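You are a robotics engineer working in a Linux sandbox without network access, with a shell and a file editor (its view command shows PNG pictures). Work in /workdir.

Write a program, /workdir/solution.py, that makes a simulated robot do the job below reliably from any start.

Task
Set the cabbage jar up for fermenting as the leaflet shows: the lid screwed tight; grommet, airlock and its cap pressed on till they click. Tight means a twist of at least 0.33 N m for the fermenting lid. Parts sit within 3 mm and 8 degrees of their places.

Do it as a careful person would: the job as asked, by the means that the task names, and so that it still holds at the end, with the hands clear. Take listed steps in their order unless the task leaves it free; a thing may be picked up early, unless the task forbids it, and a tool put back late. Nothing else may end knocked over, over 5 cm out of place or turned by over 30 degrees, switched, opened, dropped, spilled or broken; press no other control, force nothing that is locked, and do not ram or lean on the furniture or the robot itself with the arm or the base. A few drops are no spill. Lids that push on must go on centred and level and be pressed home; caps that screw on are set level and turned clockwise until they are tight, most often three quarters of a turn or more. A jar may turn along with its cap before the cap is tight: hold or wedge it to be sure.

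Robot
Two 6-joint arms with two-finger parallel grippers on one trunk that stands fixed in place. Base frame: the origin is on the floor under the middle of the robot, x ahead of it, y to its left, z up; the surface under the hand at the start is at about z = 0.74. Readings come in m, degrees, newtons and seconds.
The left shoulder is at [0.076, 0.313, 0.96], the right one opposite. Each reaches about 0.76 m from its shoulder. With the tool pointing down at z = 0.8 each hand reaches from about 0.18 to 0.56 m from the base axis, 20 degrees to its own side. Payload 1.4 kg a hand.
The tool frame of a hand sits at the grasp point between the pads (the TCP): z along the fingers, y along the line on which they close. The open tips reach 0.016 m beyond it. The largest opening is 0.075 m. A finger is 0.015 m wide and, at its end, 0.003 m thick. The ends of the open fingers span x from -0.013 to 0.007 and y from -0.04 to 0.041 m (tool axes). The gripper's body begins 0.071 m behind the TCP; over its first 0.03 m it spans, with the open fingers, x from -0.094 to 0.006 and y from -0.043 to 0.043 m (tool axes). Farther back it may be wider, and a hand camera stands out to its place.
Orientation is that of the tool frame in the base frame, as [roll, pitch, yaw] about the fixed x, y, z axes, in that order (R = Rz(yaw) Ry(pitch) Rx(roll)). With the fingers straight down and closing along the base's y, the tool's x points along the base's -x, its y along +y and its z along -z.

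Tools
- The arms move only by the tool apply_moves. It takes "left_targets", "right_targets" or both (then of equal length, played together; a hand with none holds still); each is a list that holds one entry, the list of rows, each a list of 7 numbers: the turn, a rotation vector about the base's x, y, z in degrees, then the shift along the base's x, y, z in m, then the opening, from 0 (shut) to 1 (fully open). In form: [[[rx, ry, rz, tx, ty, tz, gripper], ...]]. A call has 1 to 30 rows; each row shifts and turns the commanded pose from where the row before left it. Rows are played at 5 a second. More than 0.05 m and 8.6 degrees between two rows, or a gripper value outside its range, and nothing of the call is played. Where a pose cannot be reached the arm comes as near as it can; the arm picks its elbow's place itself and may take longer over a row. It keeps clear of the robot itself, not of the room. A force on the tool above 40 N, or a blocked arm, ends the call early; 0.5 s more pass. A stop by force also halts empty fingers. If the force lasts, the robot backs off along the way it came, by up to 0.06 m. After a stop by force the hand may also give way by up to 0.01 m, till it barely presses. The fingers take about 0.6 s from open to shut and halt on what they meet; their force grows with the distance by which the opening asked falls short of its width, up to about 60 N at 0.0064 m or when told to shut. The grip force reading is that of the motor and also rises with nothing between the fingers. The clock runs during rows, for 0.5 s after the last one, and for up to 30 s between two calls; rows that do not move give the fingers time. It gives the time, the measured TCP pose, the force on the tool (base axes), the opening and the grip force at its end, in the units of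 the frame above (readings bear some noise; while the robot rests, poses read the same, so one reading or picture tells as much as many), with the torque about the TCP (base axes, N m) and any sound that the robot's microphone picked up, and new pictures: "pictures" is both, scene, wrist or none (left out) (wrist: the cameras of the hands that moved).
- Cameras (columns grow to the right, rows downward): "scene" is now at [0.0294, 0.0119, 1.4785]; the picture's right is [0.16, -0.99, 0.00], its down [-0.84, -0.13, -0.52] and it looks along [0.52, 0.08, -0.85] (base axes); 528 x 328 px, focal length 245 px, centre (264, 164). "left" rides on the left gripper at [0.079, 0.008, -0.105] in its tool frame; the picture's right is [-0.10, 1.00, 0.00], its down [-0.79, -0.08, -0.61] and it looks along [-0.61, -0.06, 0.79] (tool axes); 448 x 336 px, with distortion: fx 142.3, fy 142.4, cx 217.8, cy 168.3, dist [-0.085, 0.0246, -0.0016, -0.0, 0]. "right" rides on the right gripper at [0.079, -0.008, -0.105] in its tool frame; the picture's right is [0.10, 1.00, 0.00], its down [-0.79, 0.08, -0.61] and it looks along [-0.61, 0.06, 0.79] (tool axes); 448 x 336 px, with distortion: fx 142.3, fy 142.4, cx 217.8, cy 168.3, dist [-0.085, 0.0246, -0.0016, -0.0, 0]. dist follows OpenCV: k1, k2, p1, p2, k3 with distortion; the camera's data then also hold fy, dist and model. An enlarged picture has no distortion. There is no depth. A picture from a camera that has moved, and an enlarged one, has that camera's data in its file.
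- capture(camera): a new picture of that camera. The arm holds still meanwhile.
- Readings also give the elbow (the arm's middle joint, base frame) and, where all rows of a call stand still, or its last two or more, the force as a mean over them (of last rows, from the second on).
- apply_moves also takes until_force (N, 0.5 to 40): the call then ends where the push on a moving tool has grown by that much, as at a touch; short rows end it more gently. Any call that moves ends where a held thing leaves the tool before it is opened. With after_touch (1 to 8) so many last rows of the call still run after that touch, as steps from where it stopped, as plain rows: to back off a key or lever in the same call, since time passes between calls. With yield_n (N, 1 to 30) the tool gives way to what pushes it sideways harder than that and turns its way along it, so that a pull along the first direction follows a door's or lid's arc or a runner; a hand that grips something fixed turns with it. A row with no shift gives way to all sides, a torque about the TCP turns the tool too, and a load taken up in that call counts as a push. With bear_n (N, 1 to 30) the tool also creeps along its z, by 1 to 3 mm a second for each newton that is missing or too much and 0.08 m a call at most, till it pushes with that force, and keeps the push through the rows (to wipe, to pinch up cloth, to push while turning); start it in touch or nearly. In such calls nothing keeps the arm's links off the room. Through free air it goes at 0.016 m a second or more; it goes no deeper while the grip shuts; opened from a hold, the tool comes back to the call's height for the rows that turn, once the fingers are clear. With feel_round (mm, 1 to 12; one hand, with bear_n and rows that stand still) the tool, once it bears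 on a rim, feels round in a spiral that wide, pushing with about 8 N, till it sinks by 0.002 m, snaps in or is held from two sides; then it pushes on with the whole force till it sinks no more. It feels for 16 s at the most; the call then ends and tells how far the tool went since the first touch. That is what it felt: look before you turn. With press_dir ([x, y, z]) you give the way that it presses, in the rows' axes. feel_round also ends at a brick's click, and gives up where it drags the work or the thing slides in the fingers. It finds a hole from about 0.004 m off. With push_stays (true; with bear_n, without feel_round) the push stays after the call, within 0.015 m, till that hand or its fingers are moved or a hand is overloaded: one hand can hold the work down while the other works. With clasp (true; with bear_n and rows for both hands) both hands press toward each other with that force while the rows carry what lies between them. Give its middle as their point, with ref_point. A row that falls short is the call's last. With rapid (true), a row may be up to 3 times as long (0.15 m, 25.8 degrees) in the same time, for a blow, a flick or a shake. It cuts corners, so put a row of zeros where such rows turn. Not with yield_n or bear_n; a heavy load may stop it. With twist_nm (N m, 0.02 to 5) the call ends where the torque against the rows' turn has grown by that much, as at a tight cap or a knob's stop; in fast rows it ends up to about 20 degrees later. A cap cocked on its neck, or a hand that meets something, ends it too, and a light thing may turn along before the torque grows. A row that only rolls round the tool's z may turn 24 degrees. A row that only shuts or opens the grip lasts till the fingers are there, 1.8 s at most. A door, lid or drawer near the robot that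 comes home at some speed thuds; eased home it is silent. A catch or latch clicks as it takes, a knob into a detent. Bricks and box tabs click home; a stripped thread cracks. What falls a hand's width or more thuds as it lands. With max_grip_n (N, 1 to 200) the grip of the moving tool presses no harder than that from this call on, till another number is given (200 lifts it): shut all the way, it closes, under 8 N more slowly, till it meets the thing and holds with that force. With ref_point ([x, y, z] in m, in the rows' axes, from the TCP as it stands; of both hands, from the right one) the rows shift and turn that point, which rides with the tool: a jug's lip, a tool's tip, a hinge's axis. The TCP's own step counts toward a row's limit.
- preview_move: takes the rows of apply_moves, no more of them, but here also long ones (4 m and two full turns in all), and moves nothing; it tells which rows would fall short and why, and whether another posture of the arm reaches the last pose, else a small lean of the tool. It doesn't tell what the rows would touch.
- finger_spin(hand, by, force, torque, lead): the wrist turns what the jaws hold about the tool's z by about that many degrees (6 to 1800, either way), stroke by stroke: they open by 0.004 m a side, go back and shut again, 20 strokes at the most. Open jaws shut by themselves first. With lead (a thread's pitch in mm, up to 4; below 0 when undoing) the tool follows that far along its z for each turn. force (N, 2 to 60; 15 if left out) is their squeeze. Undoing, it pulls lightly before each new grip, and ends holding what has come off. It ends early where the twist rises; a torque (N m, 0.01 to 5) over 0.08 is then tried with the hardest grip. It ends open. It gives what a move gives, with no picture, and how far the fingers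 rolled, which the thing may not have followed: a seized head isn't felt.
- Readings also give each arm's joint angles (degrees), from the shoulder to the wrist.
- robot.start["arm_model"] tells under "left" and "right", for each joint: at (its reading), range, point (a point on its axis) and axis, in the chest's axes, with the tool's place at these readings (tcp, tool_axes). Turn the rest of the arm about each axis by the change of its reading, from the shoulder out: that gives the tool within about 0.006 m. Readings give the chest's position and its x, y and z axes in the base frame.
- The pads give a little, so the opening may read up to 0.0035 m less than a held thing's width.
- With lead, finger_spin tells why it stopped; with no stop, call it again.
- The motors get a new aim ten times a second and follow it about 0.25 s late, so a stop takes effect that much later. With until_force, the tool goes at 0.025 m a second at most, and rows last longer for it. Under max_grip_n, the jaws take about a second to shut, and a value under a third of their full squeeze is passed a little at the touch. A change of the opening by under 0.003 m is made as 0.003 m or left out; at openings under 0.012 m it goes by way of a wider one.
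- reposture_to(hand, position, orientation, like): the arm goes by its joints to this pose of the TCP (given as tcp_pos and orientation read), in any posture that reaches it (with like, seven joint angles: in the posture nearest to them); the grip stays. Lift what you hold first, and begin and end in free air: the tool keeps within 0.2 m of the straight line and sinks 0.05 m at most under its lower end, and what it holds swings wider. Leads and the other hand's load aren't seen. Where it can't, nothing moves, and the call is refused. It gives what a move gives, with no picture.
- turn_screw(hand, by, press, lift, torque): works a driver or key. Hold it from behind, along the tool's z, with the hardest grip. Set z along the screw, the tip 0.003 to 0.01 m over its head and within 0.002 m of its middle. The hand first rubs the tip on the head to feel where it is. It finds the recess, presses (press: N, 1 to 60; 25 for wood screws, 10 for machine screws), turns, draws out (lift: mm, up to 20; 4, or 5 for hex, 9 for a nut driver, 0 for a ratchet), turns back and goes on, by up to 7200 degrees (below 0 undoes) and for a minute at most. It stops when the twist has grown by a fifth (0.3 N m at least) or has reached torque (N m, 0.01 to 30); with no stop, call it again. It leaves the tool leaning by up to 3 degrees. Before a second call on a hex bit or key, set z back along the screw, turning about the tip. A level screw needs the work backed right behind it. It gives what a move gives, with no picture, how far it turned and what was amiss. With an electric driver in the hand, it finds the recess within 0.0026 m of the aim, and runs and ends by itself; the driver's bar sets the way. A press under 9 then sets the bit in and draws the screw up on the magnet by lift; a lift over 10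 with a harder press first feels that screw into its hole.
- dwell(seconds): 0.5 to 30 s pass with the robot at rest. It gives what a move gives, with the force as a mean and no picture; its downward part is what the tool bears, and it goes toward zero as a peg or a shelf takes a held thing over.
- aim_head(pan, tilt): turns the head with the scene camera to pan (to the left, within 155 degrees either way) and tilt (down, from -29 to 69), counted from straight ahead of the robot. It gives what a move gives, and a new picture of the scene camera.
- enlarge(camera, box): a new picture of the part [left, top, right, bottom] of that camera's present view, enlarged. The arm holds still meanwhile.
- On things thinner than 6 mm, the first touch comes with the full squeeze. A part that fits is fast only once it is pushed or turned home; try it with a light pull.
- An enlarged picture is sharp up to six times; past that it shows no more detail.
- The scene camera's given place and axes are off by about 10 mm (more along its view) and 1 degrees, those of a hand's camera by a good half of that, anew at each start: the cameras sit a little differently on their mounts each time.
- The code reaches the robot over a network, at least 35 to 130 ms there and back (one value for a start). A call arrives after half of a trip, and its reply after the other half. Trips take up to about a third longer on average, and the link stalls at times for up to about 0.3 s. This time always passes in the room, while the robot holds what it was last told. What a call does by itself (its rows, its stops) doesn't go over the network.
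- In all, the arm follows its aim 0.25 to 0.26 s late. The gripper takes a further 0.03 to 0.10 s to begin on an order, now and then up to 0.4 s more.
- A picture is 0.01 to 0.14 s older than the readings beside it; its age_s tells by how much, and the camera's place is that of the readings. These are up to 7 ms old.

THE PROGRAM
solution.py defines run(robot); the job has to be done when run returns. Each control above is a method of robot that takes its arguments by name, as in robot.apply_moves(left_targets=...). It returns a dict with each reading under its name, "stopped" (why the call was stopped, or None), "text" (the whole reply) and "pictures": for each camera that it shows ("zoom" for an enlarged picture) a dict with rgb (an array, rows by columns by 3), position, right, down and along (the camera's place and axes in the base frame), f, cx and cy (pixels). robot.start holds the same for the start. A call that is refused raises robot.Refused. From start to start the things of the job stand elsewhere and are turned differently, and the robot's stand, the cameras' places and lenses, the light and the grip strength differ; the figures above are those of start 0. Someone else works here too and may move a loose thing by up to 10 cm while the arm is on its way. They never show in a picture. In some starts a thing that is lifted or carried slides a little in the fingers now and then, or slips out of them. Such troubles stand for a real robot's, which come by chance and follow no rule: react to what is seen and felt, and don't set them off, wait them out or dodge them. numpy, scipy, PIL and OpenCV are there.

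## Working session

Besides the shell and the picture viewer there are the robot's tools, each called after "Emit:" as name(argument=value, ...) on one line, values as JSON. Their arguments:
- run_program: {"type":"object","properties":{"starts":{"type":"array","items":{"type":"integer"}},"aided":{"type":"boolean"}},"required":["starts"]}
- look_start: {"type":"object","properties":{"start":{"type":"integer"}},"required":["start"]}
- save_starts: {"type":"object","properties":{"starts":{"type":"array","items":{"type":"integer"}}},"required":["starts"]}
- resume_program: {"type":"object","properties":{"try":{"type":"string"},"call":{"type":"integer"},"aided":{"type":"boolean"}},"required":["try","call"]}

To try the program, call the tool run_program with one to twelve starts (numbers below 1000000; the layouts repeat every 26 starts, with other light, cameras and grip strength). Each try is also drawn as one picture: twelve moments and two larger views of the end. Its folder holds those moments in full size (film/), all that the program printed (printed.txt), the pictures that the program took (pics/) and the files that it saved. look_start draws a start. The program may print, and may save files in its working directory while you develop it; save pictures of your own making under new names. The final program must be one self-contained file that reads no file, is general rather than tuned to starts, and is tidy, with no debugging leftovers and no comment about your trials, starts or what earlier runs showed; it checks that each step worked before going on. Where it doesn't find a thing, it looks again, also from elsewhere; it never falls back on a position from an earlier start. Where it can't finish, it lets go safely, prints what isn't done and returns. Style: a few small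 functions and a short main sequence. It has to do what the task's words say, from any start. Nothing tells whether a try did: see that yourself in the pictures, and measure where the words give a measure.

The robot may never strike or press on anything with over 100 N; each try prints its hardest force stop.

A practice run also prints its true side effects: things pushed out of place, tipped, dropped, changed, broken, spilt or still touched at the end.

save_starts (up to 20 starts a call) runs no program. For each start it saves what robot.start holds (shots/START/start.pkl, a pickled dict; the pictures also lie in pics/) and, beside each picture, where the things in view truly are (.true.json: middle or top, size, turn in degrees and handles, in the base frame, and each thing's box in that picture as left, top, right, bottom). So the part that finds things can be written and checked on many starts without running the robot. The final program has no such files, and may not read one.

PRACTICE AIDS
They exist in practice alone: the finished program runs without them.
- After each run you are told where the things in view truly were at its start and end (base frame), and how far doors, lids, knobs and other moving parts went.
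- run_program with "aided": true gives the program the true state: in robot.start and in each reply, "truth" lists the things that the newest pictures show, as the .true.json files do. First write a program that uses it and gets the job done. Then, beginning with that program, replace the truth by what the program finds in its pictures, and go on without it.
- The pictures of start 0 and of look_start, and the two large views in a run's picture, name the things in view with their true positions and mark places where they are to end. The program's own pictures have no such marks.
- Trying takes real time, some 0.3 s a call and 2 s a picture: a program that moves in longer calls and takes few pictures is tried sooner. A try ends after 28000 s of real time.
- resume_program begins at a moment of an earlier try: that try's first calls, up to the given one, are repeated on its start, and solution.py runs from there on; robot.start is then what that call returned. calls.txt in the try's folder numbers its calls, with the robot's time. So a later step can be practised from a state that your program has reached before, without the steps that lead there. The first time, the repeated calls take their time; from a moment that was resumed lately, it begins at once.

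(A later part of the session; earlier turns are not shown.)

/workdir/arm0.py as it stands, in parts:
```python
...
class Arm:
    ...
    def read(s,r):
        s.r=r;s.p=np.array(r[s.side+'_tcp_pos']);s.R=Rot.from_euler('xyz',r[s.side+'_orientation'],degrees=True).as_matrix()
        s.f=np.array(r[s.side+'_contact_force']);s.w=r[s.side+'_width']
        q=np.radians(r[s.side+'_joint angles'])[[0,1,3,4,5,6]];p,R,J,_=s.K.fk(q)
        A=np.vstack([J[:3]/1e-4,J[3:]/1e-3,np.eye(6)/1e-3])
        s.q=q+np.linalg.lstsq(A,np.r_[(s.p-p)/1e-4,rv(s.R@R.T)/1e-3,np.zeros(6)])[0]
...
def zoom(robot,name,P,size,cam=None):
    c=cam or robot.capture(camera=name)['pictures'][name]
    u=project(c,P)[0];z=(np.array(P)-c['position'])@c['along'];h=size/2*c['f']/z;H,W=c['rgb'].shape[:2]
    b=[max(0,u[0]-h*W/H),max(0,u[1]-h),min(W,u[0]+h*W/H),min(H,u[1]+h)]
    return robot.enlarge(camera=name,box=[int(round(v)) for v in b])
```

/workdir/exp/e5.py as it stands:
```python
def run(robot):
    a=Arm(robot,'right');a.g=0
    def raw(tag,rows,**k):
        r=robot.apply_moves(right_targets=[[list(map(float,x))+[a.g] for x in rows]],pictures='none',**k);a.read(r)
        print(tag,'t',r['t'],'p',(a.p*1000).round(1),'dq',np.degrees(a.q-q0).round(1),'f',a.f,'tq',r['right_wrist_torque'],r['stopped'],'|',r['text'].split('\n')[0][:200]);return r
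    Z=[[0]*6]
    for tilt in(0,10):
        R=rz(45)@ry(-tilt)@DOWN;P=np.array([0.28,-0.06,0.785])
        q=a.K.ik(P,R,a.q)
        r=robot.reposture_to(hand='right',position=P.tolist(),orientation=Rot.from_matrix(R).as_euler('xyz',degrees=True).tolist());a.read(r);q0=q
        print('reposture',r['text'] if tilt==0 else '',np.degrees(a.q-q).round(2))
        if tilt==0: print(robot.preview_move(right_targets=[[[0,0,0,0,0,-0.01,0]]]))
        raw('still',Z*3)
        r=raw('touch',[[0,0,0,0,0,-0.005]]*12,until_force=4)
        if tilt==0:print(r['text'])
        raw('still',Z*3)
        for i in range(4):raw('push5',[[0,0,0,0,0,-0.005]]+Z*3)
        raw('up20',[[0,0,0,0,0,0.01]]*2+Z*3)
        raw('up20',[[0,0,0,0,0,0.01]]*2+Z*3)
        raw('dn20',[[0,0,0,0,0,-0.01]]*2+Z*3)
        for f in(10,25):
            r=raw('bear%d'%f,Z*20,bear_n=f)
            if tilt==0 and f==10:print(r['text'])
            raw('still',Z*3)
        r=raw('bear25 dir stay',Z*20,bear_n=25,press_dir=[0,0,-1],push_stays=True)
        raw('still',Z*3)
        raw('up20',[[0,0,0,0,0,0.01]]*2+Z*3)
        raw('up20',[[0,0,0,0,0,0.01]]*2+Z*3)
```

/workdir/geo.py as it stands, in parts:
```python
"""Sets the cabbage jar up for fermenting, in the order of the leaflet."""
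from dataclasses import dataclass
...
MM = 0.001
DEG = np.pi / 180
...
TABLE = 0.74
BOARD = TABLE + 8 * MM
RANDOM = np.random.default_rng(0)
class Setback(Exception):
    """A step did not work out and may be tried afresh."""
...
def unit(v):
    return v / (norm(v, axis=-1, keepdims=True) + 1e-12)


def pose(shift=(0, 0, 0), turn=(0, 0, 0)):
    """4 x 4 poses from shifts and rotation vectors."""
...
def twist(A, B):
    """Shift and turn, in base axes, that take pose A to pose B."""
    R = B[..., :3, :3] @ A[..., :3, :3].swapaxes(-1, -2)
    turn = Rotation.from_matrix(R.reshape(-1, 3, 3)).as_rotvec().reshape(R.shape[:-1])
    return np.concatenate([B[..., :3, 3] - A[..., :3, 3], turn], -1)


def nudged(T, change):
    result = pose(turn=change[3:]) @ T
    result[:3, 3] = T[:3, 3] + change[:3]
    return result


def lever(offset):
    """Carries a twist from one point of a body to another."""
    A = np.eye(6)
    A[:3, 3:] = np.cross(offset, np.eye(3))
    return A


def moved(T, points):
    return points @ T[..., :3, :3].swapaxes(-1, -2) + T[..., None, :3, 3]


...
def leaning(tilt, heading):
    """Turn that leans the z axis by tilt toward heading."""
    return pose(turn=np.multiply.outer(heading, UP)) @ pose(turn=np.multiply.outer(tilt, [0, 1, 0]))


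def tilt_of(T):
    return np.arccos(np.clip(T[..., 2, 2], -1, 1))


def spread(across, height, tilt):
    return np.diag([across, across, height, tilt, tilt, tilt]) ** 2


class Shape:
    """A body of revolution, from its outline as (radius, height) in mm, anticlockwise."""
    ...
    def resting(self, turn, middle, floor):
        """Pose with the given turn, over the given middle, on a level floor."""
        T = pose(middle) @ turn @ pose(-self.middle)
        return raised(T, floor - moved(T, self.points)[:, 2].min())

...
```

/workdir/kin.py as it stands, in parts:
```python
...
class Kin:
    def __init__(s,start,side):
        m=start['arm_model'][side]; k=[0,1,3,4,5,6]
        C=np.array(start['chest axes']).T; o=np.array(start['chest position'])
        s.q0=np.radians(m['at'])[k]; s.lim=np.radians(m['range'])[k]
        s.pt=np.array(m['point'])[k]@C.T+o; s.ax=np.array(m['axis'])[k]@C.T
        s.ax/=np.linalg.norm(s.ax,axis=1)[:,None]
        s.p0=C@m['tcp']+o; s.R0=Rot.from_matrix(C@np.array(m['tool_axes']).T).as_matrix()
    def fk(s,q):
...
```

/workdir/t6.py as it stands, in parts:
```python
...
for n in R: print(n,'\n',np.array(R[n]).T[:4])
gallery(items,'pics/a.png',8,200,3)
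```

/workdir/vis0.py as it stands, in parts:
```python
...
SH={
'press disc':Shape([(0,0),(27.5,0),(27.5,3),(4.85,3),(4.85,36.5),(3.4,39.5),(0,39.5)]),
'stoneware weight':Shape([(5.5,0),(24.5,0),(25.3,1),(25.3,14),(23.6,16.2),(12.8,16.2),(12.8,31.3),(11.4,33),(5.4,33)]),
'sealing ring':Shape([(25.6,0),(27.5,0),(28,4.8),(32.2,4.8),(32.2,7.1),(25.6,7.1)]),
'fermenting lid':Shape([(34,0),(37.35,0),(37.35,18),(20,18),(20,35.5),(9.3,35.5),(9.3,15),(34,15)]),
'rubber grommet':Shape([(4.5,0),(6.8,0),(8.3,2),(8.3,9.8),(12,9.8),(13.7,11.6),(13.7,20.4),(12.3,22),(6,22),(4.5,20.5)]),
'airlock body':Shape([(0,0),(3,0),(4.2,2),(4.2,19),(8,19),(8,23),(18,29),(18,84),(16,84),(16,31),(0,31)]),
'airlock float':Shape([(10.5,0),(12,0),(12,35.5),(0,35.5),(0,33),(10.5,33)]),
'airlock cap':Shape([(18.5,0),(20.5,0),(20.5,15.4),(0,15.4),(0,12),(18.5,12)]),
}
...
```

```bash
cd /workdir && cat > parts.py <<'E'
from geo import *

# ---------------------------------------------------------------- the things of the job

@dataclass(eq=False)
class Thing:
    """A part: its look, how it is gripped, where it belongs (lengths in mm) and what is known of its pose."""
    name: str
    shape: Shape
    colour: tuple = None      # red and blue against the table's, their tolerance, least and most brightness
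    grip: tuple = None        # height of the pinch on its axis, width there, reach of the tips beyond, squeeze in N
    base: "Thing" = None      # what it goes onto
    seat: float = 0           # height of its foot over that of its base when it is home
    entry: float = 0          # that height where the two first meet
    lies: bool = False        # whether it can rest on its side
    pose: np.ndarray = None
    home: bool = False


JAR = Thing("jar", Shape((0, 0), (47.5, 0), (47.5, 13), (46.5, 13), (46.5, 100), (45.3, 106), (42, 111.5), (36, 116), (31.5, 120),
                         (31, 122.5), (33, 123.5), (33, 125), (31, 126), (31, 142), (29, 142), (29, 119), (44, 106), (44, 98), (0, 98)),
            (0.25, 0.4, 0.25, -1.6, 0.4), (131, 65, 8, 60))
DISC = Thing("press disc", Shape((0, 0), (27.5, 0), (27.5, 3), (4.85, 3), (4.85, 36.5), (3.4, 39.5), (0, 39.5)),
             (-0.83, -0.14, 0.3, -1, 0.5), (33, 9.7, 6, 25), JAR, 98, 142)
WEIGHT = Thing("weight", Shape((5.4, 0), (24.5, 0), (25.3, 1), (25.3, 14), (23.6, 16.2), (12.8, 16.2), (12.8, 31.3), (11.4, 33), (5.4, 33)),
               (-0.12, 0.06, 0.07, -0.5, 0.7), (28, 25.6, 5, 35), JAR, 101, 142)
RING = Thing("sealing ring", Shape((25.6, 0), (27.5, 0), (28, 4.8), (32.2, 4.8), (32.2, 7.1), (25.6, 7.1)),
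             (0.61, -0.05, 0.22, -0.8, 0.6), (6, 64.4, 3.5, 3), JAR, 137.2, 142)
LID = Thing("lid", Shape((34, 0), (37.35, 0), (37.35, 18), (20, 18), (20, 35.5), (9.3, 35.5), (9.3, 15), (34, 15)),
            (-0.25, 0.27, 0.12, -1.2, 0), (28, 40, 6, 35), JAR, 129, 144.5)
GROMMET = Thing("grommet", Shape((4.5, 0), (6.8, 0), (8.3, 2), (8.3, 9.8), (12, 9.8), (13.7, 11.6), (13.7, 20.4), (12.3, 22), (6, 22), (4.5, 20.5)),
                (-0.2, 0.25, 0.18, -2.5, -0.6), (17, 27.4, 5, 15), LID, 25.7, 35.5, True)
BODY = Thing("airlock body", Shape((0, 0), (3, 0), (4.2, 2), (4.2, 19), (8, 19), (8, 23), (18, 29), (18, 84), (16, 84), (16, 31), (0, 31)),
             (-0.46, 0.41, 0.14, -0.6, 0.7), (55, 36, 9, 20), GROMMET, 3, 22, True)
FLOAT = Thing("airlock float", Shape((10.5, 0), (12, 0), (12, 35.5), (0, 35.5), (0, 33), (10.5, 33)),
              (-0.04, -0.95, 0.35, -0.8, 0.8), (29, 24, 5, 10), BODY, 35, 84, True)
CAP = Thing("airlock cap", Shape((18.5, 0), (20.5, 0), (20.5, 15.4), (0, 15.4), (0, 12), (18.5, 12)),
            (0.75, 0.15, 0.25, -1.1, 0.4), (9.5, 41, 5, 15), BODY, 72, 84)
THINGS = [JAR, DISC, WEIGHT, RING, LID, GROMMET, BODY, FLOAT, CAP]

E
cat > vis.py <<'E'
from geo import *
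from parts import *

# ---------------------------------------------------------------- pictures

def camera_pose(picture):
    axes = np.array([picture["right"], picture["down"], picture["along"]]).T
    return pose(picture["position"], Rotation.from_matrix(axes).as_rotvec())


def chroma(rgb):
    """Red and blue against green, and brightness, all as logarithms."""
    level = np.log(cv2.GaussianBlur(rgb.astype(np.float32), (0, 0), 1) + 8)
    return np.dstack([level[..., 0] - level[..., 1], level[..., 2] - level[..., 1], level.mean(2)])


def sample(image, pixels):
    pixels = pixels.astype(np.float32)
    return cv2.remap(image, pixels[..., 0], pixels[..., 1], cv2.INTER_LINEAR, borderMode=cv2.BORDER_REPLICATE)


class View:
    """A picture, with its camera's pose and the table's colour as that camera sees it."""

    def __init__(self, picture, camera, wood):
        self.rgb, self.camera, self.f = picture["rgb"], camera, picture["f"]
        self.centre = np.array([picture["cx"], picture["cy"]]) - 0.5
        self.size = np.array(self.rgb.shape[1::-1])
        self.hidden = np.zeros(self.rgb.shape[:2], np.float32)
        level = cv2.GaussianBlur(np.log(self.rgb.astype(np.float32) + 25), (0, 0), 0.8)
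        self.slopes = np.gradient(level, axis=(1, 0))
        self.colours = chroma(self.rgb) - np.float32([*wood, 0])
        table = norm(self.colours[..., :2], axis=2) < 0.08
        self.colours[..., 2] -= np.median(self.colours[table, 2] if table.mean() > 0.05 else self.colours[..., 2])

    def pixels(self, points):
        local = (points - self.camera[:3, 3]) @ self.camera[:3, :3]
        return self.centre + self.f * local[..., :2] / np.maximum(local[..., 2:], 0.01)

    def ray(self, pixel):
        return unit(self.camera[:3, :3] @ np.r_[(pixel - self.centre) / self.f, 1])

    def point(self, pixel, height):
        ray = self.ray(pixel)
        return self.camera[:3, 3] + ray * (height - self.camera[2, 3]) / ray[2]

    def scale(self, point):
        return self.f / ((point - self.camera[:3, 3]) @ self.camera[:3, 2])

    def shows(self, pixels, margin=4):
        return ((pixels > margin) & (pixels < self.size - margin)).all(-1)

    def likeness(self, colour):
        red, blue, tolerance, least, most = colour
        light = self.colours[..., 2]
        off = (np.hypot(self.colours[..., 0] - red, self.colours[..., 1] - blue) / tolerance) ** 2
        return 1 / (1 + (off + ((light - light.clip(least, most)) / 0.15) ** 2) ** 3)

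    def silhouette(self, shape, T):
        mask = np.zeros(self.hidden.shape, np.uint8)
        a = np.round(self.pixels(moved(T, shape.mesh))).astype(np.int32)
        b = np.roll(a, -1, 0)
        for patch in np.stack([a[:, :-1], a[:, 1:], b[:, 1:], b[:, :-1]], 2).reshape(-1, 4, 2):
            cv2.fillConvexPoly(mask, patch, 1)
        return mask

    def hide(self, mask):
        self.hidden = np.maximum(self.hidden, cv2.dilate(mask, np.ones((9, 9))))


class Edges:
    """The edges of a shape at a pose, and those that a view shows across them within reach pixels."""

    def __init__(self, view, shape, T, likeness, reach):
        eye = moved(inv(T), view.camera[None, :3, 3])[0]
        points, tangents, weight = shape.edges(eye, 4 * norm(eye - shape.middle) / view.f)
        points = moved(T, points)
        pixels = view.pixels(points)
        along = unit(view.pixels(points + 1e-4 * tangents @ T[:3, :3].T) - pixels)
        self.keep = keep = view.shows(pixels) & (sample(view.hidden, pixels[None])[0] == 0)
        if keep.sum() < 12:
            raise Setback("a part is out of sight")
        self.points, self.pixels, along, self.weight = points[keep], pixels[keep], along[keep], weight[keep]
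        across = along[:, ::-1] * [1, -1]
        local = (self.points - view.camera[:3, 3]) @ view.camera[:3, :3]
        shift = np.c_[across, -(across * local[:, :2]).sum(1) / local[:, 2]] * view.f / local[:, 2:] @ view.camera[:3, :3].T
        self.motion = np.c_[shift, np.cross(self.points - T[:3, 3], shift)]
        self.steps = np.arange(-reach, reach + 0.1, 0.5)
        line = self.pixels[:, None] + self.steps[:, None] * across[:, None]
        dx, dy = (sum(sample(slope, line + k * along[:, None]) for k in (-1.5, 0, 1.5)) / 3 for slope in view.slopes)
        crossing, running = (((dx * d[:, None, :1] + dy * d[:, None, 1:]) ** 2).sum(2) for d in (across, along))
        before, after = np.roll(crossing, 1, 1), np.roll(crossing, -1, 1)
        power = np.maximum(crossing - 2 * running, 0) * (crossing > np.maximum(before, after))
        power[:, [0, -1]] = 0
        own = np.maximum(*(sample(likeness, line + k * across[:, None]) for k in (-3, 3)))
        self.strength = power / (power + 0.018 ** 2) * (0.2 + 0.8 * own) * (sample(view.hidden, line) == 0)
        self.offset = self.steps + 0.25 * np.clip((before - after) / np.minimum(before - 2 * crossing + after, -1e-9), -1, 1)

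    def support(self, changes, blur):
        """How well the picture bears the edges out after each of these small changes of pose."""
        near = np.exp(-0.5 * ((self.steps[:, None] - self.steps) / blur) ** 2)
        table = np.sqrt(np.minimum(self.strength ** 2 @ near ** 2, 1))
        at = np.clip(2 * (changes @ self.motion.T - self.steps[0]) + 0.5, 0, len(self.steps) - 1).astype(int)
        return table[np.arange(len(table)), at]

    def pull(self, change, blur):
        """Information matrix and gradient with which the picture's edges pull on the pose."""
        miss = self.offset - (self.motion @ change)[:, None]
        share = self.strength * np.exp(-0.5 * (miss / blur) ** 2)
        share *= (self.weight / (share.sum(1) + 0.1) / (4 * blur ** 2))[:, None]
        return self.motion.T @ (self.motion * share.sum(1)[:, None]), self.motion.T @ (share * miss).sum(1)


@dataclass
class Fit:
    pose: np.ndarray
    quality: float        # share of the outline that the picture bears out
    evidence: float       # for telling one pose from another
    change: np.ndarray    # from the pose expected to that which the picture alone gives
    noise: np.ndarray     # covariance of that change


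def fit(view, thing, expected, doubt):
    """Fits a thing's edges to a view, near the expected pose; doubt is that pose's covariance."""
    likeness = view.likeness(thing.colour) if thing is not JAR else np.ones_like(view.hidden)
    T, firmness = expected, inv(doubt)
    for reach, blur, scatter in ((36, 4, 1), (16, 2.5, 0.35), (8, 1.5, 0.1), (4, 1, 0)):
        edges = Edges(view, thing.shape, T, likeness, reach)
        sofar = twist(expected, T)
        changes = RANDOM.multivariate_normal(np.zeros(6), doubt, 1500, method="cholesky") * np.linspace(0, 1.5 * scatter, 1500)[:, None] ** 0.5 * scatter ** 0.5
        cost = ((changes + sofar) @ firmness * (changes + sofar)).sum(1)
        change = changes[np.argmax(edges.support(changes, blur) @ edges.weight - 1.5 * cost)]
        for _ in range(5):
            information, gradient = edges.pull(change, blur)
            change = change + solve(information + firmness, gradient - firmness @ (sofar + change))
        T = nudged(T, change)
    support = edges.support(change[None], 1.3)[0]
    noise = inv(information + inv(spread(0.1, 0.1, 3)))
    centre = edges.points.mean(0)
    sight = centre - view.camera[:3, 3]
    floor = spread(0.3 * MM, 0.3 * MM, 0.7 * DEG)
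    floor[:3, :3] += np.outer(sight, sight) * 0.005 ** 2
    A = lever(T[:3, 3] - centre)
    return Fit(T, np.average(support, weights=edges.weight ** 3), (support - 0.4) @ edges.weight,
               twist(expected, T) + noise @ edges.pull(change, 1)[1], noise + A @ floor @ A.T)


def rest_turns(thing):
    """The ways in which a thing may come to rest."""
    if thing is JAR:
        return pose()[None]
    tilts = {0: 1, 16: 6, 180: 1, **({62: 12, 78: 16, 90: 24, 102: 16} if thing.lies else {})}
    return np.concatenate([leaning(tilt * DEG, np.arange(n) * 2 * np.pi / n) for tilt, n in tilts.items()])


def search(view, thing, allowed):
    """Looks for a thing in any attitude on the table, where allowed(point) holds; gives the best fit or None."""
    shape = thing.shape
    likeness = view.likeness(thing.colour) * (1 - view.hidden)
    width = view.scale(view.point(view.size / 2, BOARD + shape.height / 2)) * shape.radius
    blobs = cv2.GaussianBlur(likeness, (0, 0), 0.6 * width) - 0.7 * cv2.GaussianBlur(likeness, (0, 0), 1.5 * width)
    peaks = np.argwhere((blobs == cv2.dilate(blobs, np.ones((int(width), int(width))))) & (blobs > 0.04))[:, ::-1]
    peaks = [p for p in sorted(peaks, key=lambda p: -blobs[p[1], p[0]]) if allowed(view.point(p, BOARD + shape.height / 2))]
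    guesses = [guess for peak in peaks[:3] for guess in overlaps(view, thing, likeness, peak, int(width))]
    guesses.sort(key=lambda guess: -guess[0])
    fits = []
    for overlap, T in guesses[:8]:
        if overlap > max(0.35, guesses[0][0] - 0.12):
            A = lever(-T[:3, :3] @ shape.middle)
            fits.append(fit(view, thing, T, A @ spread(3 * MM, 3 * MM, (1 if thing is JAR else 7) * DEG) @ A.T))
    return max(fits, key=lambda found: found.evidence, default=None)


def overlaps(view, thing, likeness, peak, reach):
    """For each way of resting near a pixel, the best overlap of silhouette and colour, and its pose."""
    floor = TABLE if thing is JAR else (TABLE + BOARD) / 2
    padded, seen = (np.pad(image, reach) for image in (likeness, 1 - view.hidden))
    for turn in rest_turns(thing):
        height = moved(thing.shape.resting(turn, np.zeros(3), floor), thing.shape.middle[None])[0, 2]
        mask = view.silhouette(thing.shape, thing.shape.resting(turn, view.point(peak, height), floor))
        rim = cv2.dilate(mask, np.ones((reach // 3 * 2 + 1,) * 2))
        x, y, w, h = cv2.boundingRect(rim)
        inside, around, area = (cv2.matchTemplate(image[y:y + h + 2 * reach, x:x + w + 2 * reach],
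                                                  part[y:y + h, x:x + w].astype(np.float32), cv2.TM_CCORR)
                                for image, part in ((padded, mask), (padded, rim - mask), (seen, mask)))
        _, overlap, _, shift = cv2.minMaxLoc(inside / (np.maximum(area, 0.7 * mask.sum()) + 1.5 * around))
        yield overlap, thing.shape.resting(turn, view.point(peak + shift - reach, height), floor)

E
cat > dev.py <<'E'
from vis import *
import json,pickle,glob
from PIL import Image
np.set_printoptions(precision=2,suppress=True,linewidth=200)
NAMES=dict(zip(['cabbage jar','press disc','stoneware weight','sealing ring','fermenting lid','rubber grommet','airlock body','airlock float','airlock cap'],THINGS))
def load(f):
    c=json.load(open(f[:-4]+'.json'));c['rgb']=np.array(Image.open(f).convert('RGB'));return c
def draw(view,items,k=2):
    im=cv2.resize(view.rgb,None,fx=k,fy=k,interpolation=cv2.INTER_CUBIC)
    for shape,T in items:
        try:e=Edges(view,shape,T,view.hidden,2)
        except Setback:continue
        for u,w in zip(e.pixels,e.weight): cv2.circle(im,tuple(np.round(((u+.5)*k-.5)*16).astype(int)),6*k,(0,255,255) if w==1 else (255,0,255),-1,cv2.LINE_AA,4)
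    return im
def crop(v,sh,T,size=200,k=3,text=''):
    im=draw(v,[(sh,T)],k);mid=moved(T,sh.middle[None])[0];u=np.clip((v.pixels(mid)*k).astype(int),0,v.size*k)
    h=min(599,int(np.hypot(sh.radius,sh.height/2)*v.scale(mid)*1.2*k))
    im=cv2.resize(np.pad(im,((600,600),(600,600),(0,0)))[u[1]+600-h:u[1]+600+h,u[0]+600-h:u[0]+600+h],(size,size),interpolation=cv2.INTER_AREA)
    cv2.putText(im,text,(2,12),0,0.4,(255,255,0),1,cv2.LINE_AA);return im
def grid(ims,n,out='pics/a.png'):
    ims=list(ims)+[ims[0]*0]*(-len(ims)%n)
    Image.fromarray(np.vstack([np.hstack(ims[i:i+n]) for i in range(0,len(ims),n)])).save(out)
E
cat > t7.py <<'E'
from dev import *
import time
ims=[]
for d in sorted(glob.glob('runs/007*')):
    T=pickle.load(open(d+'/T.pkl','rb'));fs=sorted(glob.glob(d+'/pics/*zoom.png'))
    c=load(glob.glob(d+'/pics/00[3-5]_scene.png')[0]);v=View(c,camera_pose(c),(0,0))
    X=np.stack(np.meshgrid(np.linspace(.22,.36,20),np.linspace(-.2,.25,30),[.74]),-1)[:,:,0]
    wood=np.median(sample(v.colours,v.pixels(X)).reshape(-1,3),0)[:2]
    V=[View(load(f),camera_pose(load(f)),wood) for f in fs[:3]]
    for n,th in NAMES.items():
        t0=time.time();P=np.array(T[n]['centre']);v=min(V,key=lambda v:norm(v.pixels(P)-v.size/2))
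        f=search(v,th,lambda p:0.2<p[0]<0.665 and -0.33<p[1]<0.48)
        if f is None:print(d,n,'NONE');ims.append(np.zeros((170,170,3),np.uint8));continue
        e=(moved(f.pose,th.shape.middle[None])[0]-P)*1000
        print(d[-6:],n[-8:].rjust(8),e.round(),'tilt %.0f/%.0f q %.2f ev %.0f t %.1f'%(tilt_of(f.pose)/DEG,T[n]['tilt'],f.quality,f.evidence,time.time()-t0))
        ims.append(crop(v,th.shape,f.pose,170,3))
grid(ims,9)
E
python t7.py
```

```text
start2 bage jar [16. -1. -5.] tilt 1/0 q 0.81 ev 135 t 0.2
start2 ess disc [ 7. -2.  5.] tilt 2/0 q 0.91 ev 46 t 0.3
start2 e weight [10. -2.  3.] tilt 1/0 q 0.80 ev 41 t 0.3
start2 ing ring [11.  0. -4.] tilt 4/0 q 0.90 ev 58 t 0.2
start2 ting lid [ 8. -2.  5.] tilt 1/0 q 0.87 ev 63 t 0.3
start2  grommet [ 9. -5.  5.] tilt 11/0 q 0.78 ev 20 t 0.6
start2 ock body [ 7. -6. 12.] tilt 91/90 q 0.83 ev 31 t 0.4
start2 ck float [12. -5.  4.] tilt 178/0 q 0.75 ev 18 t 0.3
start2 lock cap [ 7. -4.  5.] tilt 16/15 q 0.73 ev 17 t 0.2
start3 bage jar [ 1. 22. -5.] tilt 2/0 q 0.78 ev 126 t 0.1
start3 ess disc [-5. 23.  4.] tilt 2/0 q 0.88 ev 45 t 0.3
start3 e weight [-5. 23.  4.] tilt 3/0 q 0.82 ev 46 t 0.3
start3 ing ring [-0. 27. -3.] tilt 4/0 q 0.91 ev 59 t 0.2
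start3 ting lid [-6. 23.  8.] tilt 6/8 q 0.82 ev 50 t 0.3
start3  grommet [-13.  25.   6.] tilt 78/65 q 0.73 ev 15 t 0.6
start3 ock body [-12.  23.   5.] tilt 81/90 q 0.59 ev 17 t 0.5
start3 ck float [-5. 21. -5.] tilt 179/0 q 0.66 ev 15 t 0.4
start3 lock cap [-8. 22.  4.] tilt 17/16 q 0.53 ev 8 t 0.1
start5 bage jar [11. -6. -7.] tilt 1/0 q 0.79 ev 143 t 0.2
start5 ess disc [ 7. -6. -4.] tilt 0/0 q 0.93 ev 45 t 0.3
start5 e weight [ 2. -8.  4.] tilt 3/0 q 0.82 ev 45 t 0.3
start5 ing ring [ 6. -6. -5.] tilt 2/0 q 0.92 ev 59 t 0.1
start5 ting lid [ 7. -5. -4.] tilt 1/0 q 0.90 ev 64 t 0.3
start5  grommet [ 3. -7.  7.] tilt 94/0 q 0.56 ev 5 t 0.6
start5 ock body [ 9. -7. -3.] tilt 89/90 q 0.64 ev 21 t 0.5
start5 ck float [ 5. -5.  3.] tilt 59/61 q 0.75 ev 17 t 0.3
start5 lock cap [ 5. -6.  2.] tilt 19/19 q 0.55 ev 8 t 0.2
start6 bage jar [ 0.  1. -7.] tilt 1/0 q 0.82 ev 145 t 0.2
start6 ess disc [-10.  -1.   4.] tilt 0/0 q 0.93 ev 49 t 0.2
start6 e weight [-9.  1.  4.] tilt 3/0 q 0.77 ev 42 t 0.3
start6 ing ring [-8.  2. -4.] tilt 2/0 q 0.92 ev 60 t 0.1
start6 ting lid [-14.  -1.   5.] tilt 13/13 q 0.85 ev 54 t 0.3
start6  grommet [-1.  0. -2.] tilt 8/1 q 0.82 ev 23 t 0.5
start6 ock body [-6. -2.  5.] tilt 90/90 q 0.84 ev 48 t 0.6
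start6 ck float [-5. -2.  8.] tilt 89/89 q 0.71 ev 17 t 0.3
start6 lock cap [-2. -2.  1.] tilt 19/21 q 0.78 ev 19 t 0.2
start7 bage jar [ -7. -15.  -8.] tilt 1/0 q 0.80 ev 141 t 0.1
start7 ess disc [-10. -15.  -4.] tilt 1/0 q 0.95 ev 48 t 0.2
start7 e weight [-15. -18.   3.] tilt 2/0 q 0.73 ev 37 t 0.3
start7 ing ring [ -6. -12. -11.] tilt 2/0 q 0.90 ev 57 t 0.1
start7 ting lid [ -9. -15.  -4.] tilt 0/0 q 0.86 ev 58 t 0.3
start7  grommet [-17. -17.   6.] tilt 104/59 q 0.59 ev 10 t 0.5
start7 ock body [-13. -18.  -1.] tilt 89/90 q 0.69 ev 28 t 0.5
start7 ck float [-11. -18.  -4.] tilt 178/0 q 0.72 ev 18 t 0.3
start7 lock cap [-11. -18.  -5.] tilt 179/0 q 0.58 ev 12 t 0.2
start9 bage jar [ 9. -2. -5.] tilt 2/0 q 0.82 ev 142 t 0.1
start9 ess disc [ 3. -5.  4.] tilt 2/0 q 0.92 ev 47 t 0.3
start9 e weight [ 4. -5.  4.] tilt 3/0 q 0.80 ev 44 t 0.3
start9 ing ring [ 7. -2. -4.] tilt 3/0 q 0.92 ev 60 t 0.1
start9 ting lid [ 9. -2. -4.] tilt 1/0 q 0.91 ev 66 t 0.3
start9  grommet [ 7. -4. -4.] tilt 1/0 q 0.94 ev 27 t 0.5
start9 ock body [ 6. -4. -1.] tilt 88/90 q 0.82 ev 37 t 0.7
start9 ck float [ 6. -3. -5.] tilt 179/0 q 0.75 ev 20 t 0.3
start9 lock cap [ 9. -5. -5.] tilt 176/0 q 0.62 ev 13 t 0.2
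```

View /workdir/pics/a.png

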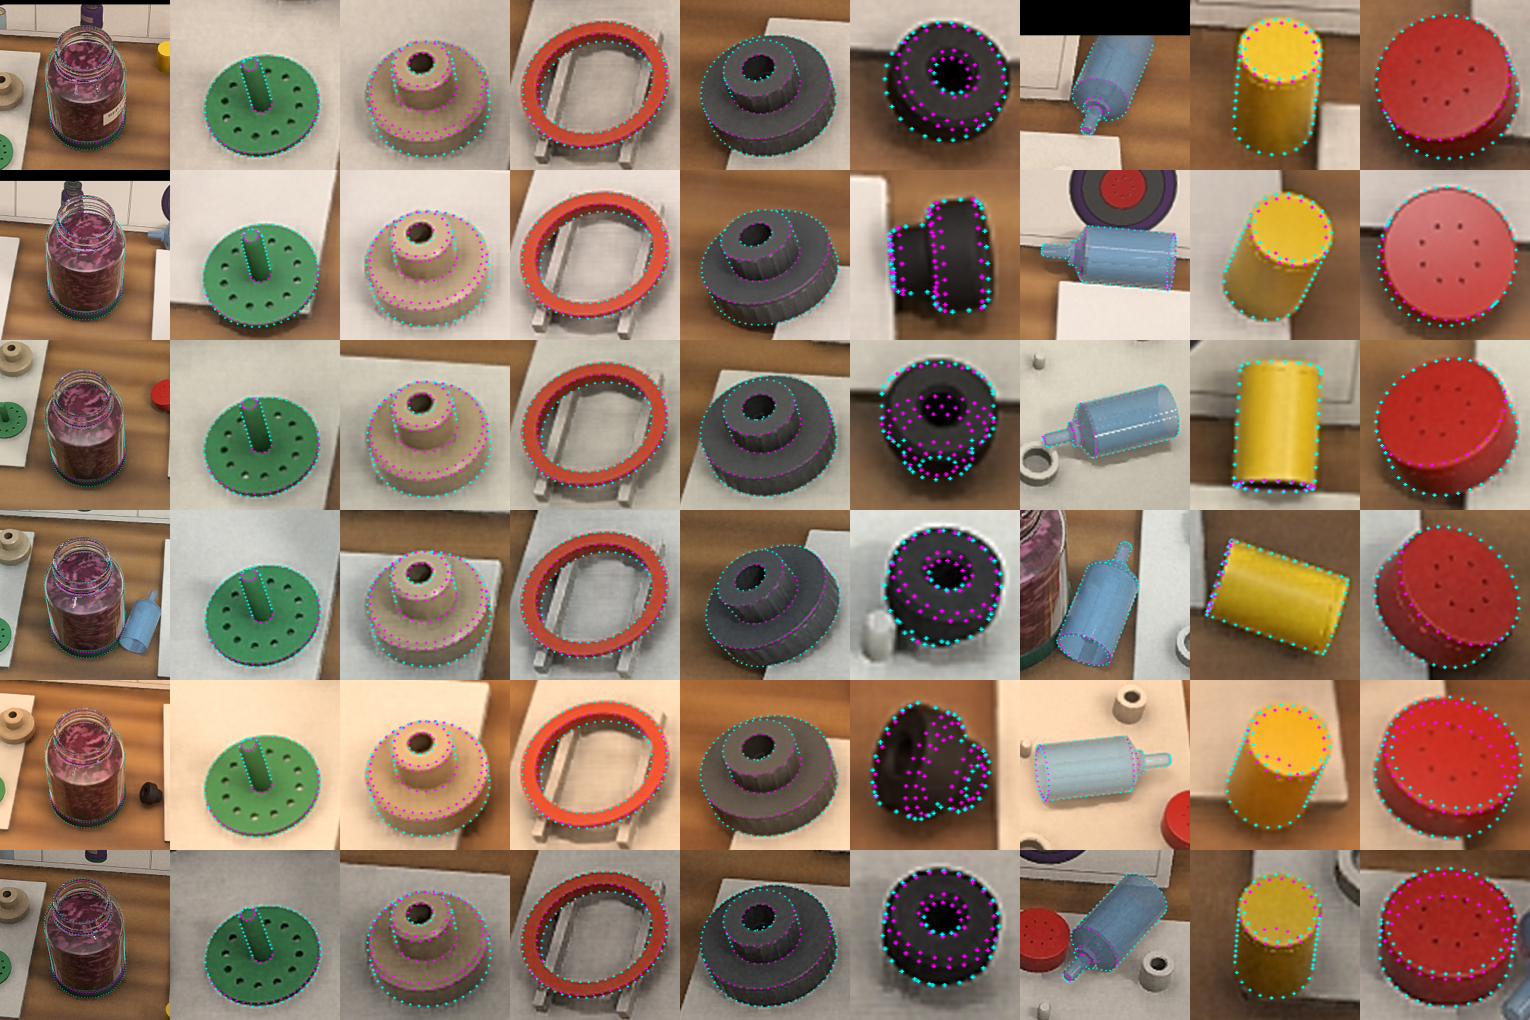

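```bash
cd /workdir && cat > arm.py <<'E'
from geo import *
from vis import *

# ---------------------------------------------------------------- the arms

TIP = 16 * MM
FULL_GAP = 75 * MM
DOWN = pose(turn=(0, np.pi, 0))
FINGER = np.array([(0, -5, 5, 2.5), (4, -9, 6, 3), (8, -13, 6.5, 3.5), (14, -19, 7, 5), (20, -25, 7, 7), (27, -31, 7, 9.5),
                   (35, -39, 7, 12), (43, -47, 7, 15), (52, -65, 7, 18), (60, -90, 7, 21), (75, -94, 7, 25)]) * MM


def block(xs, ys, zs):
    return np.stack(np.meshgrid(xs, ys, zs), -1).reshape(-1, 3)


HOUSING = MM * np.vstack([block(np.linspace(-94, 6, 5), (-45, 0, 45), (-60, -100)), block((-78, -44, -10), (-34, 0, 34), (-140, -185, -240)),
                          block((0, 25), (-25, 0, 25), (-25, 0, 25))[:, ::-1] @ pose(turn=(0, 143 * DEG, 0))[:3, :3].T * [-1, 1, 1] * [-1, 1, 1] + (79, 0, -105)])


def finger_points(gap, side):
    """Points on a finger, in the tool frame; a row of FINGER is height over the tip, back, front and thickness."""
    return np.vstack([block(np.linspace(back, front, 2 + int((front - back) / 0.012)), side * (gap / 2 + np.array([0, thick])), TIP - height)
                      for height, back, front, thick in FINGER])


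def hand_points(gap):
    return np.vstack([finger_points(gap, -1), finger_points(gap, 1), HOUSING])


class Arm:
    """One arm. Poses are true ones: error holds what is known of its joint offsets, sag and tool mounting."""
    JOINTS = [0, 1, 3, 4, 5, 6]
    PLAY = np.array([0.45, 1.55, 1.05, 1.1, 1.2, 0.85]) * DEG
    STIFFNESS = np.array([80, 80, 80, 12, 10, 10])
    DOUBT = np.r_[np.array([1, 1.5, 1.5, 3, 2.5, 3, 0, 2, 2, 2, 0, 0]) * DEG, [1.5 * MM] * 3, [0.7 * DEG] * 3]

    def __init__(self, robot, side):
        start, self.robot, self.side = robot.start, robot, side
        model = start["arm_model"][side]
        chest = pose(start["chest position"], Rotation.from_matrix(np.transpose(start["chest axes"])).as_rotvec())
        self.zero, self.limits = (np.radians(model[key])[self.JOINTS] for key in ("at", "range"))
        self.axes = unit(np.array(model["axis"])[self.JOINTS] @ chest[:3, :3].T)
        self.pivots = moved(chest, np.array(model["point"])[self.JOINTS])
        self.screws = np.zeros((6, 4, 4))
        self.screws[:, :3, :3] = np.cross(np.eye(3), self.axes[:, None])
        self.screws[:, :3, 3] = np.cross(self.pivots, self.axes)
        self.end = chest @ pose(model["tcp"], Rotation.from_matrix(np.transpose(model["tool_axes"])).as_rotvec())
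        self.error, self.bias, self.opening = np.zeros(18), np.zeros(6), FULL_GAP
        self.read(start)
        self.command = self.q.copy()
        self.lens = start["pictures"][side]
        self.mount = inv(self.reading) @ camera_pose(self.lens)
        self.wood = (0, 0)
        self.held = self.in_hand = None

    def chain(self, q):
        """Tool poses and Jacobians for joint angles, by the maker's model."""
        T, axes, pivots = np.broadcast_to(np.eye(4), q.shape[:-1] + (4, 4)), [], []
        for i, screw in enumerate(self.screws):
            axes.append(T[..., :3, :3] @ self.axes[i])
            pivots.append(T[..., :3, :3] @ self.pivots[i] + T[..., :3, 3])
            angle = (q[..., i] - self.zero[i])[..., None, None]
            T = T @ (np.eye(4) + np.sin(angle) * screw + (1 - np.cos(angle)) * (screw @ screw))
        T, axes, pivots = T @ self.end, np.stack(axes, -1), np.stack(pivots, -1)
        return T, np.concatenate([np.cross(axes, T[..., :3, 3:] - pivots, axis=-2), axes], -2)

    def slack(self, q):
        return self.error[:6] + self.error[6:12] * self.chain(q)[1][..., 2, :]

    def tool(self, q=None):
        q = self.q if q is None else q
        return self.chain(q + self.slack(q))[0] @ pose(self.error[12:15], self.error[15:])

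    def sensitivity(self, point):
        """How a point that rides with the tool shifts and turns with each entry of error."""
        T, J = self.tool(), self.chain(self.q + self.slack(self.q))[1]
        return lever(point - T[:3, 3]) @ np.c_[J, J * J[2], np.kron(np.eye(2), T[:3, :3])]

    def joints(self, T, near=None):
        """Joint readings for true tool poses, and their margin to the limits (negative: out of reach)."""
        T = T @ inv(pose(self.error[12:15], self.error[15:]))
        q = np.array(np.broadcast_to(np.array([0, 40, 95, 30, 90, 0]) * DEG if near is None else near, T.shape[:-2] + (6,)))
        if near is None:
            away = T[..., :3, 3] - self.pivots[0]
            q[..., 0] = np.arctan2(away[..., 1], away[..., 0])
            q[..., 5] = twist(self.chain(q)[0], T)[..., 5] * -1
        weights = np.array([1, 1, 1, 0.2, 0.2, 0.2])
        for _ in range(18):
            now, J = self.chain(q)
            miss, J = twist(now, T) * weights, J * weights[:, None]
            step = solve(J.swapaxes(-1, -2) @ J + 3e-5 * np.eye(6), J.swapaxes(-1, -2) @ miss[..., None])[..., 0]
            q += step / np.maximum(1, abs(step).max(-1, keepdims=True) / 0.4)
            q[..., 2] = np.maximum(q[..., 2], 10 * DEG)
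        q[..., 5] = (q[..., 5] + np.pi) % (2 * np.pi) - np.pi
        q -= self.slack(q - self.slack(q))
        margin = np.minimum(q - self.limits[:, 0] - [0, 0, 22 * DEG, 0, 0, 0], self.limits[:, 1] - q).min(-1) - 4 * DEG
        return q, np.where(norm(miss, axis=-1) < 0.3 * MM, margin, -1)

    def read(self, reply):
        """Takes the readings over; the finely read tool pose sharpens the joint angles."""
        self.reply, self.gap = reply, reply[self.side + "_width"]
        turn = Rotation.from_euler("xyz", reply[self.side + "_orientation"], degrees=True)
        self.reading = pose(reply[self.side + "_tcp_pos"], turn.as_rotvec())
        q = np.radians(reply[self.side + "_joint angles"])[self.JOINTS]
        T, J = self.chain(q)
        weights = np.array([10, 10, 10, 1, 1, 1])
        self.q = q + np.linalg.lstsq(np.vstack([J * weights[:, None], np.eye(6)]), np.r_[twist(T, self.reading) * weights, np.zeros(6)])[0]

    def send(self, commands, step=0.035, rest=0, **options):
        """Plays joint commands as rows; tells whether they all ran."""
        way = [self.command]
        for command in commands:
            change = twist(*self.chain(np.array([way[-1], command]))[0])
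            count = 1 + int(max(norm(change[:3]) / step, norm(change[3:]) / (7 * DEG), abs(command - way[-1]).max() / (7 * DEG)))
            way += list(np.linspace(way[-1], command, count + 1)[1:])
        poses = self.chain(np.array(way + way[-1:] * rest))[0]
        changes = twist(poses[:-1], poses[1:])
        rows = np.c_[changes[:, 3:] / DEG, changes[:, :3], np.full(len(changes), min(1, self.opening / FULL_GAP))].tolist()
        self.command = way[-1]
        for first in range(0, len(rows), 30):
            self.read(self.robot.apply_moves(**{self.side + "_targets": [rows[first:first + 30]]}, pictures="none", **options))
            if self.reply["stopped"]:
                self.stop = self.reply["stopped"]
                self.reset()
                return False
        return True

    def reset(self):
        """Commands the arm to where it stands, which ends any push."""
        self.command, self.bias = self.q.copy(), np.zeros(6)
        try:
            self.read(self.robot.reposture_to(hand=self.side, position=self.reply[self.side + "_tcp_pos"], orientation=self.reply[self.side + "_orientation"],
                                              like=self.reply[self.side + "_joint angles"]))
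        except self.robot.Refused:
            pass

    def follow(self, path, push=None, **options):
        """Moves through joint angles, leading each joint by its play; push is a force for the tool to bear on things with."""
        start, last, way, commands = self.q, self.q.copy(), np.zeros(6), []
        for q in path:
            going = abs(q - last) > 0.08 * DEG
            way[going], last[going] = np.sign(q - last)[going], q[going]
            commands.append(q + way * self.PLAY + self.bias + (0 if push is None else push @ self.chain(q)[1][:3] / self.STIFFNESS))
        if not self.send(commands, **options):
            raise Setback(self.stop)
        if push is None:
            lag = self.command - self.bias - self.q
            went = (abs(self.q - start) > 0.1 * DEG) & (way != 0)
            self.bias = (self.bias + np.where(went, 0.6 * (lag - way * self.PLAY), lag - lag.clip(-self.PLAY, self.PLAY))).clip(-3 * DEG, 3 * DEG)

    def line(self, T, step=0.01, **options):
        """Moves the tool straight to a pose."""
        start = self.tool()
        change = twist(start, T)
        count = 1 + int(max(norm(change[:3]) / step, norm(change[3:]) / (5 * DEG)))
        path, margin = self.joints(np.array([nudged(start, change * (i + 1) / count) for i in range(count)]), self.q)
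        if margin.min() < -3 * DEG:
            raise Setback("a pose is out of reach")
        self.follow(path, **options)

    def settle(self, T, tolerance=0.6 * MM, point=np.zeros(3)):
        """Corrects, by as few joints as will do, till a point of the tool is where pose T has it."""
        for _ in range(6):
            carry = lever(T[:3, :3] @ point)
            miss = carry @ twist(self.tool(), T)
            if norm(miss[:3]) < tolerance and norm(miss[3:]) < 1.5 * DEG:
                break
            weights, free = np.array([1, 1, 0.6, 0.04, 0.04, 0.02]), np.ones(6, bool)
            for _ in range(3):
                J = weights[:, None] * (carry @ self.chain(self.q)[1]) * free
                step = solve(J.T @ J + np.diag([0.1, 0.05, 0.05, 0.01, 0.01, 0.01]) ** 2, J.T @ (weights * miss))
                free &= abs(step) > 0.09 * DEG
            self.follow([self.q + step * free])

    def fingers(self, gap, squeeze=200):
        self.opening = gap
        self.send([], rest=6, max_grip_n=squeeze)

E
cat > t8.py <<'E'
from dev import *
from arm import *
import time
class Rb: pass
rb=Rb();rb.start=pickle.load(open('shots/0/start.pkl','rb'));a=Arm(rb,'right')
print(a.q/DEG,twist(a.tool(),a.reading)*1000)
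q=RANDOM.uniform([-60,-10,35,-80,15,-112],[100,90,160,80,165,112],(1000,6))*DEG
a.error=RANDOM.normal(size=18)*a.DOUBT
T=a.tool(q);ok=(T[:,2,2]<0.1)&(T[:,2,3]>0.75)&(norm(T[:,:2,3]-a.pivots[0,:2],axis=1)>0.2);q=q[ok];T=T[ok]
t=time.time();q2,m=a.joints(T);print(len(q),time.time()-t,(m>0).mean(),(abs(q-q2).max(1)<0.01).mean(),np.abs(twist(a.tool(q2),T))[m>0].max(0)*1000)
a.error*=0
Tt,log=pickle.load(open('runs/008_start0/log.pkl','rb'))
ims=[]
for n,s,r,z in log:
    if n=='tip' and s=='right' or n=='airlock cap' and len(ims)<3:
        a.read(r);c=z['pictures']['zoom'];v=View(c,a.mount,(0,0));im=c['rgb'].copy()
        for sd in(-1,1):
            for u in v.pixels(finger_points(a.gap,sd)):cv2.circle(im,tuple(u.astype(int)),2,(0,255,255),-1)
        ims.append(im)
grid(ims,3);print(HOUSING[-18:]*1000)
E
python t8.py
```

```text
[-27.22   6.19  93.68  81.43  89.53 -26.4 ] [ 0.   -0.01  0.03  0.    0.64 -0.03]
444 0.08383297920227051 1.0 1.0 [0.02 0.02 0.03 0.07 0.08 0.  ]
[[  98.97  -25.    -89.95]
 [  79.    -25.   -105.  ]
 [  59.03  -25.   -120.05]
 [ 114.01  -25.   -109.92]
 [  94.05  -25.   -124.97]
 [  74.08  -25.   -140.01]
 [  98.97    0.    -89.95]
 [  79.      0.   -105.  ]
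 [  59.03    0.   -120.05]
 [ 114.01    0.   -109.92]
 [  94.05    0.   -124.97]
 [  74.08    0.   -140.01]
 [  98.97   25.    -89.95]
 [  79.     25.   -105.  ]
 [  59.03   25.   -120.05]
 [ 114.01   25.   -109.92]
 [  94.05   25.   -124.97]
 [  74.08   25.   -140.01]]
```

View /workdir/pics/a.png

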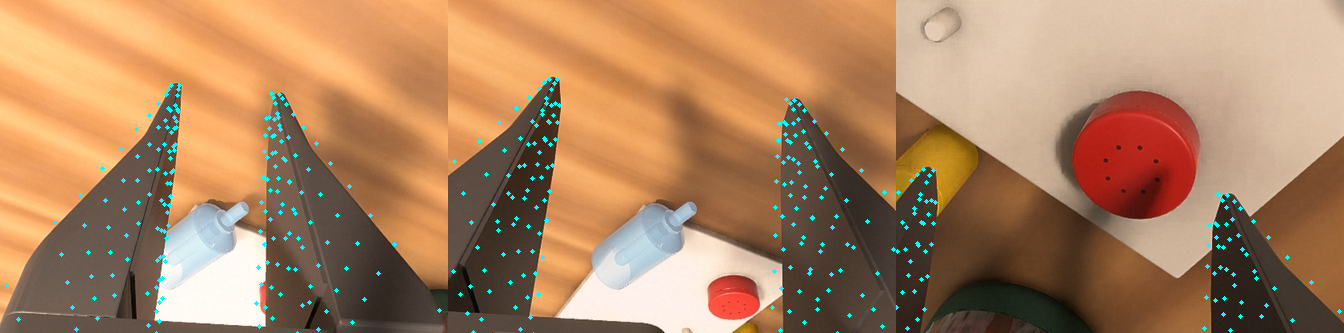

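```bash
cd /workdir && python - <<'E'
import re
s=open('arm.py').read()
s=s.replace("""(0, -5, 5, 2.5), (4, -9, 6, 3), (8, -13, 6.5, 3.5), (14, -19, 7, 5), (20, -25, 7, 7), (27, -31, 7, 9.5),
                   (35, -39, 7, 12), (43, -47, 7, 15), (52, -65, 7, 18), (60, -90, 7, 21), (75, -94, 7, 25)""","""(0, -5, 5, 2.5), (4, -9, 6, 3), (8, -13, 6.5, 3.3), (14, -19, 7, 4.5), (20, -25, 7, 6.5), (27, -31, 7, 9.5),
                   (35, -39, 7, 13), (43, -47, 7, 17), (52, -65, 7, 21), (60, -90, 7, 24), (75, -94, 7, 25)""")
i=s.index("HOUSING =");j=s.index("def finger_points")
s=s[:i]+'''HOUSING = MM * np.vstack([block(np.linspace(-94, 6, 5), (-45, 0, 45), (-60, -100)), block((-78, -44, -10), (-34, 0, 34), (-140, -185, -240)),
                          *(block(x, (-32, 0, 32), z) for x, z in ((59, -120), (79, -105), (99, -90), (114, -110), (74, -140)))])


'''+s[j:]
open('arm.py','w').write(s)
E
cat > t9.py <<'E'
from dev import *
ims=[]
for d in sorted(glob.glob('runs/007*'))[:6]:
    T=pickle.load(open(d+'/T.pkl','rb'));fs=sorted(glob.glob(d+'/pics/*zoom.png'))
    c=load(glob.glob(d+'/pics/00[3-5]_scene.png')[0]);v=View(c,camera_pose(c),(0,0))
    X=np.stack(np.meshgrid(np.linspace(.22,.36,20),np.linspace(-.2,.25,30),[.74]),-1)[:,:,0]
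    wood=np.median(sample(v.colours,v.pixels(X)).reshape(-1,3),0)[:2];v=View(c,camera_pose(c),wood)
    X=np.stack(np.meshgrid(np.arange(.1,.85,.002),np.arange(-.4,.6,.002),[BOARD],indexing='ij'),-1)[:,:,0]
    white=sample(v.likeness((-0.22,0.27,0.18,0.1,2)),v.pixels(X));im=sample(v.rgb,v.pixels(X));res=[]
    for size,zone in(((.21,.15),X[...,1]<0.08),((.21,.17),X[...,1]>0.08),((.08,.42),X[...,0]>.68)):
        n=np.round(np.array(size[::-1])/.002).astype(int)|1
        sc=2*cv2.boxFilter(white,-1,tuple(n),normalize=False)-cv2.boxFilter(white,-1,tuple(n+10),normalize=False)
        i,j=np.unravel_index((sc*zone*(abs(X[...,1]-.1)<.3)).argmax(),sc.shape);res.append(X[i,j,:2]);cv2.rectangle(im,(j-n[0]//2,i-n[1]//2),(j+n[0]//2,i+n[1]//2),(0,255,255),1)
    print(d,np.array(res).ravel()*1000,np.array(T['cabbage jar']['centre'])*1000)
    ims.append(im[::-1,::-1])
    if len(ims)==1:
        c=load(fs[2]);v=View(c,camera_pose(c),wood)
        for name,u,h in(('ring',(1187-1056,200),.758),('ringfoot',(1187-1056,205),.748),('peg',(1188-1056,124),.76),('pegfoot',(1188-1056,131),.748),('socket',(1266-1056,94),.767),('sockfoot',(1264-1056,102),.748)):print(name,(v.point(np.array(u),h)[:2]-res[0])*1000)
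grid(ims,3)
E
python t9.py
```

```text
runs/007_start2 [ 516. -128.  824.  126.  848.    4.] [511.  63. 811.]
ring [-62.27  37.69]
ringfoot [-61.62  36.34]
peg [19.1  37.17]
pegfoot [19.43 35.53]
socket [ 55.25 -35.61]
sockfoot [ 59.83 -37.81]
runs/007_start3 [496. -96. 812. 152. 760.  46.] [537.  42. 811.]
runs/007_start5 [508. -76. 742.  80. 780.  72.] [424. 107. 811.]
runs/007_start6 [498. -70. 848. 192. 778.  78.] [465.  95. 811.]
runs/007_start7 [494. -88. 848. 164. 830.  48.] [457.  94. 811.]
runs/007_start9 [506. -74. 744.  80. 784.  72.] [481. 110. 811.]
```

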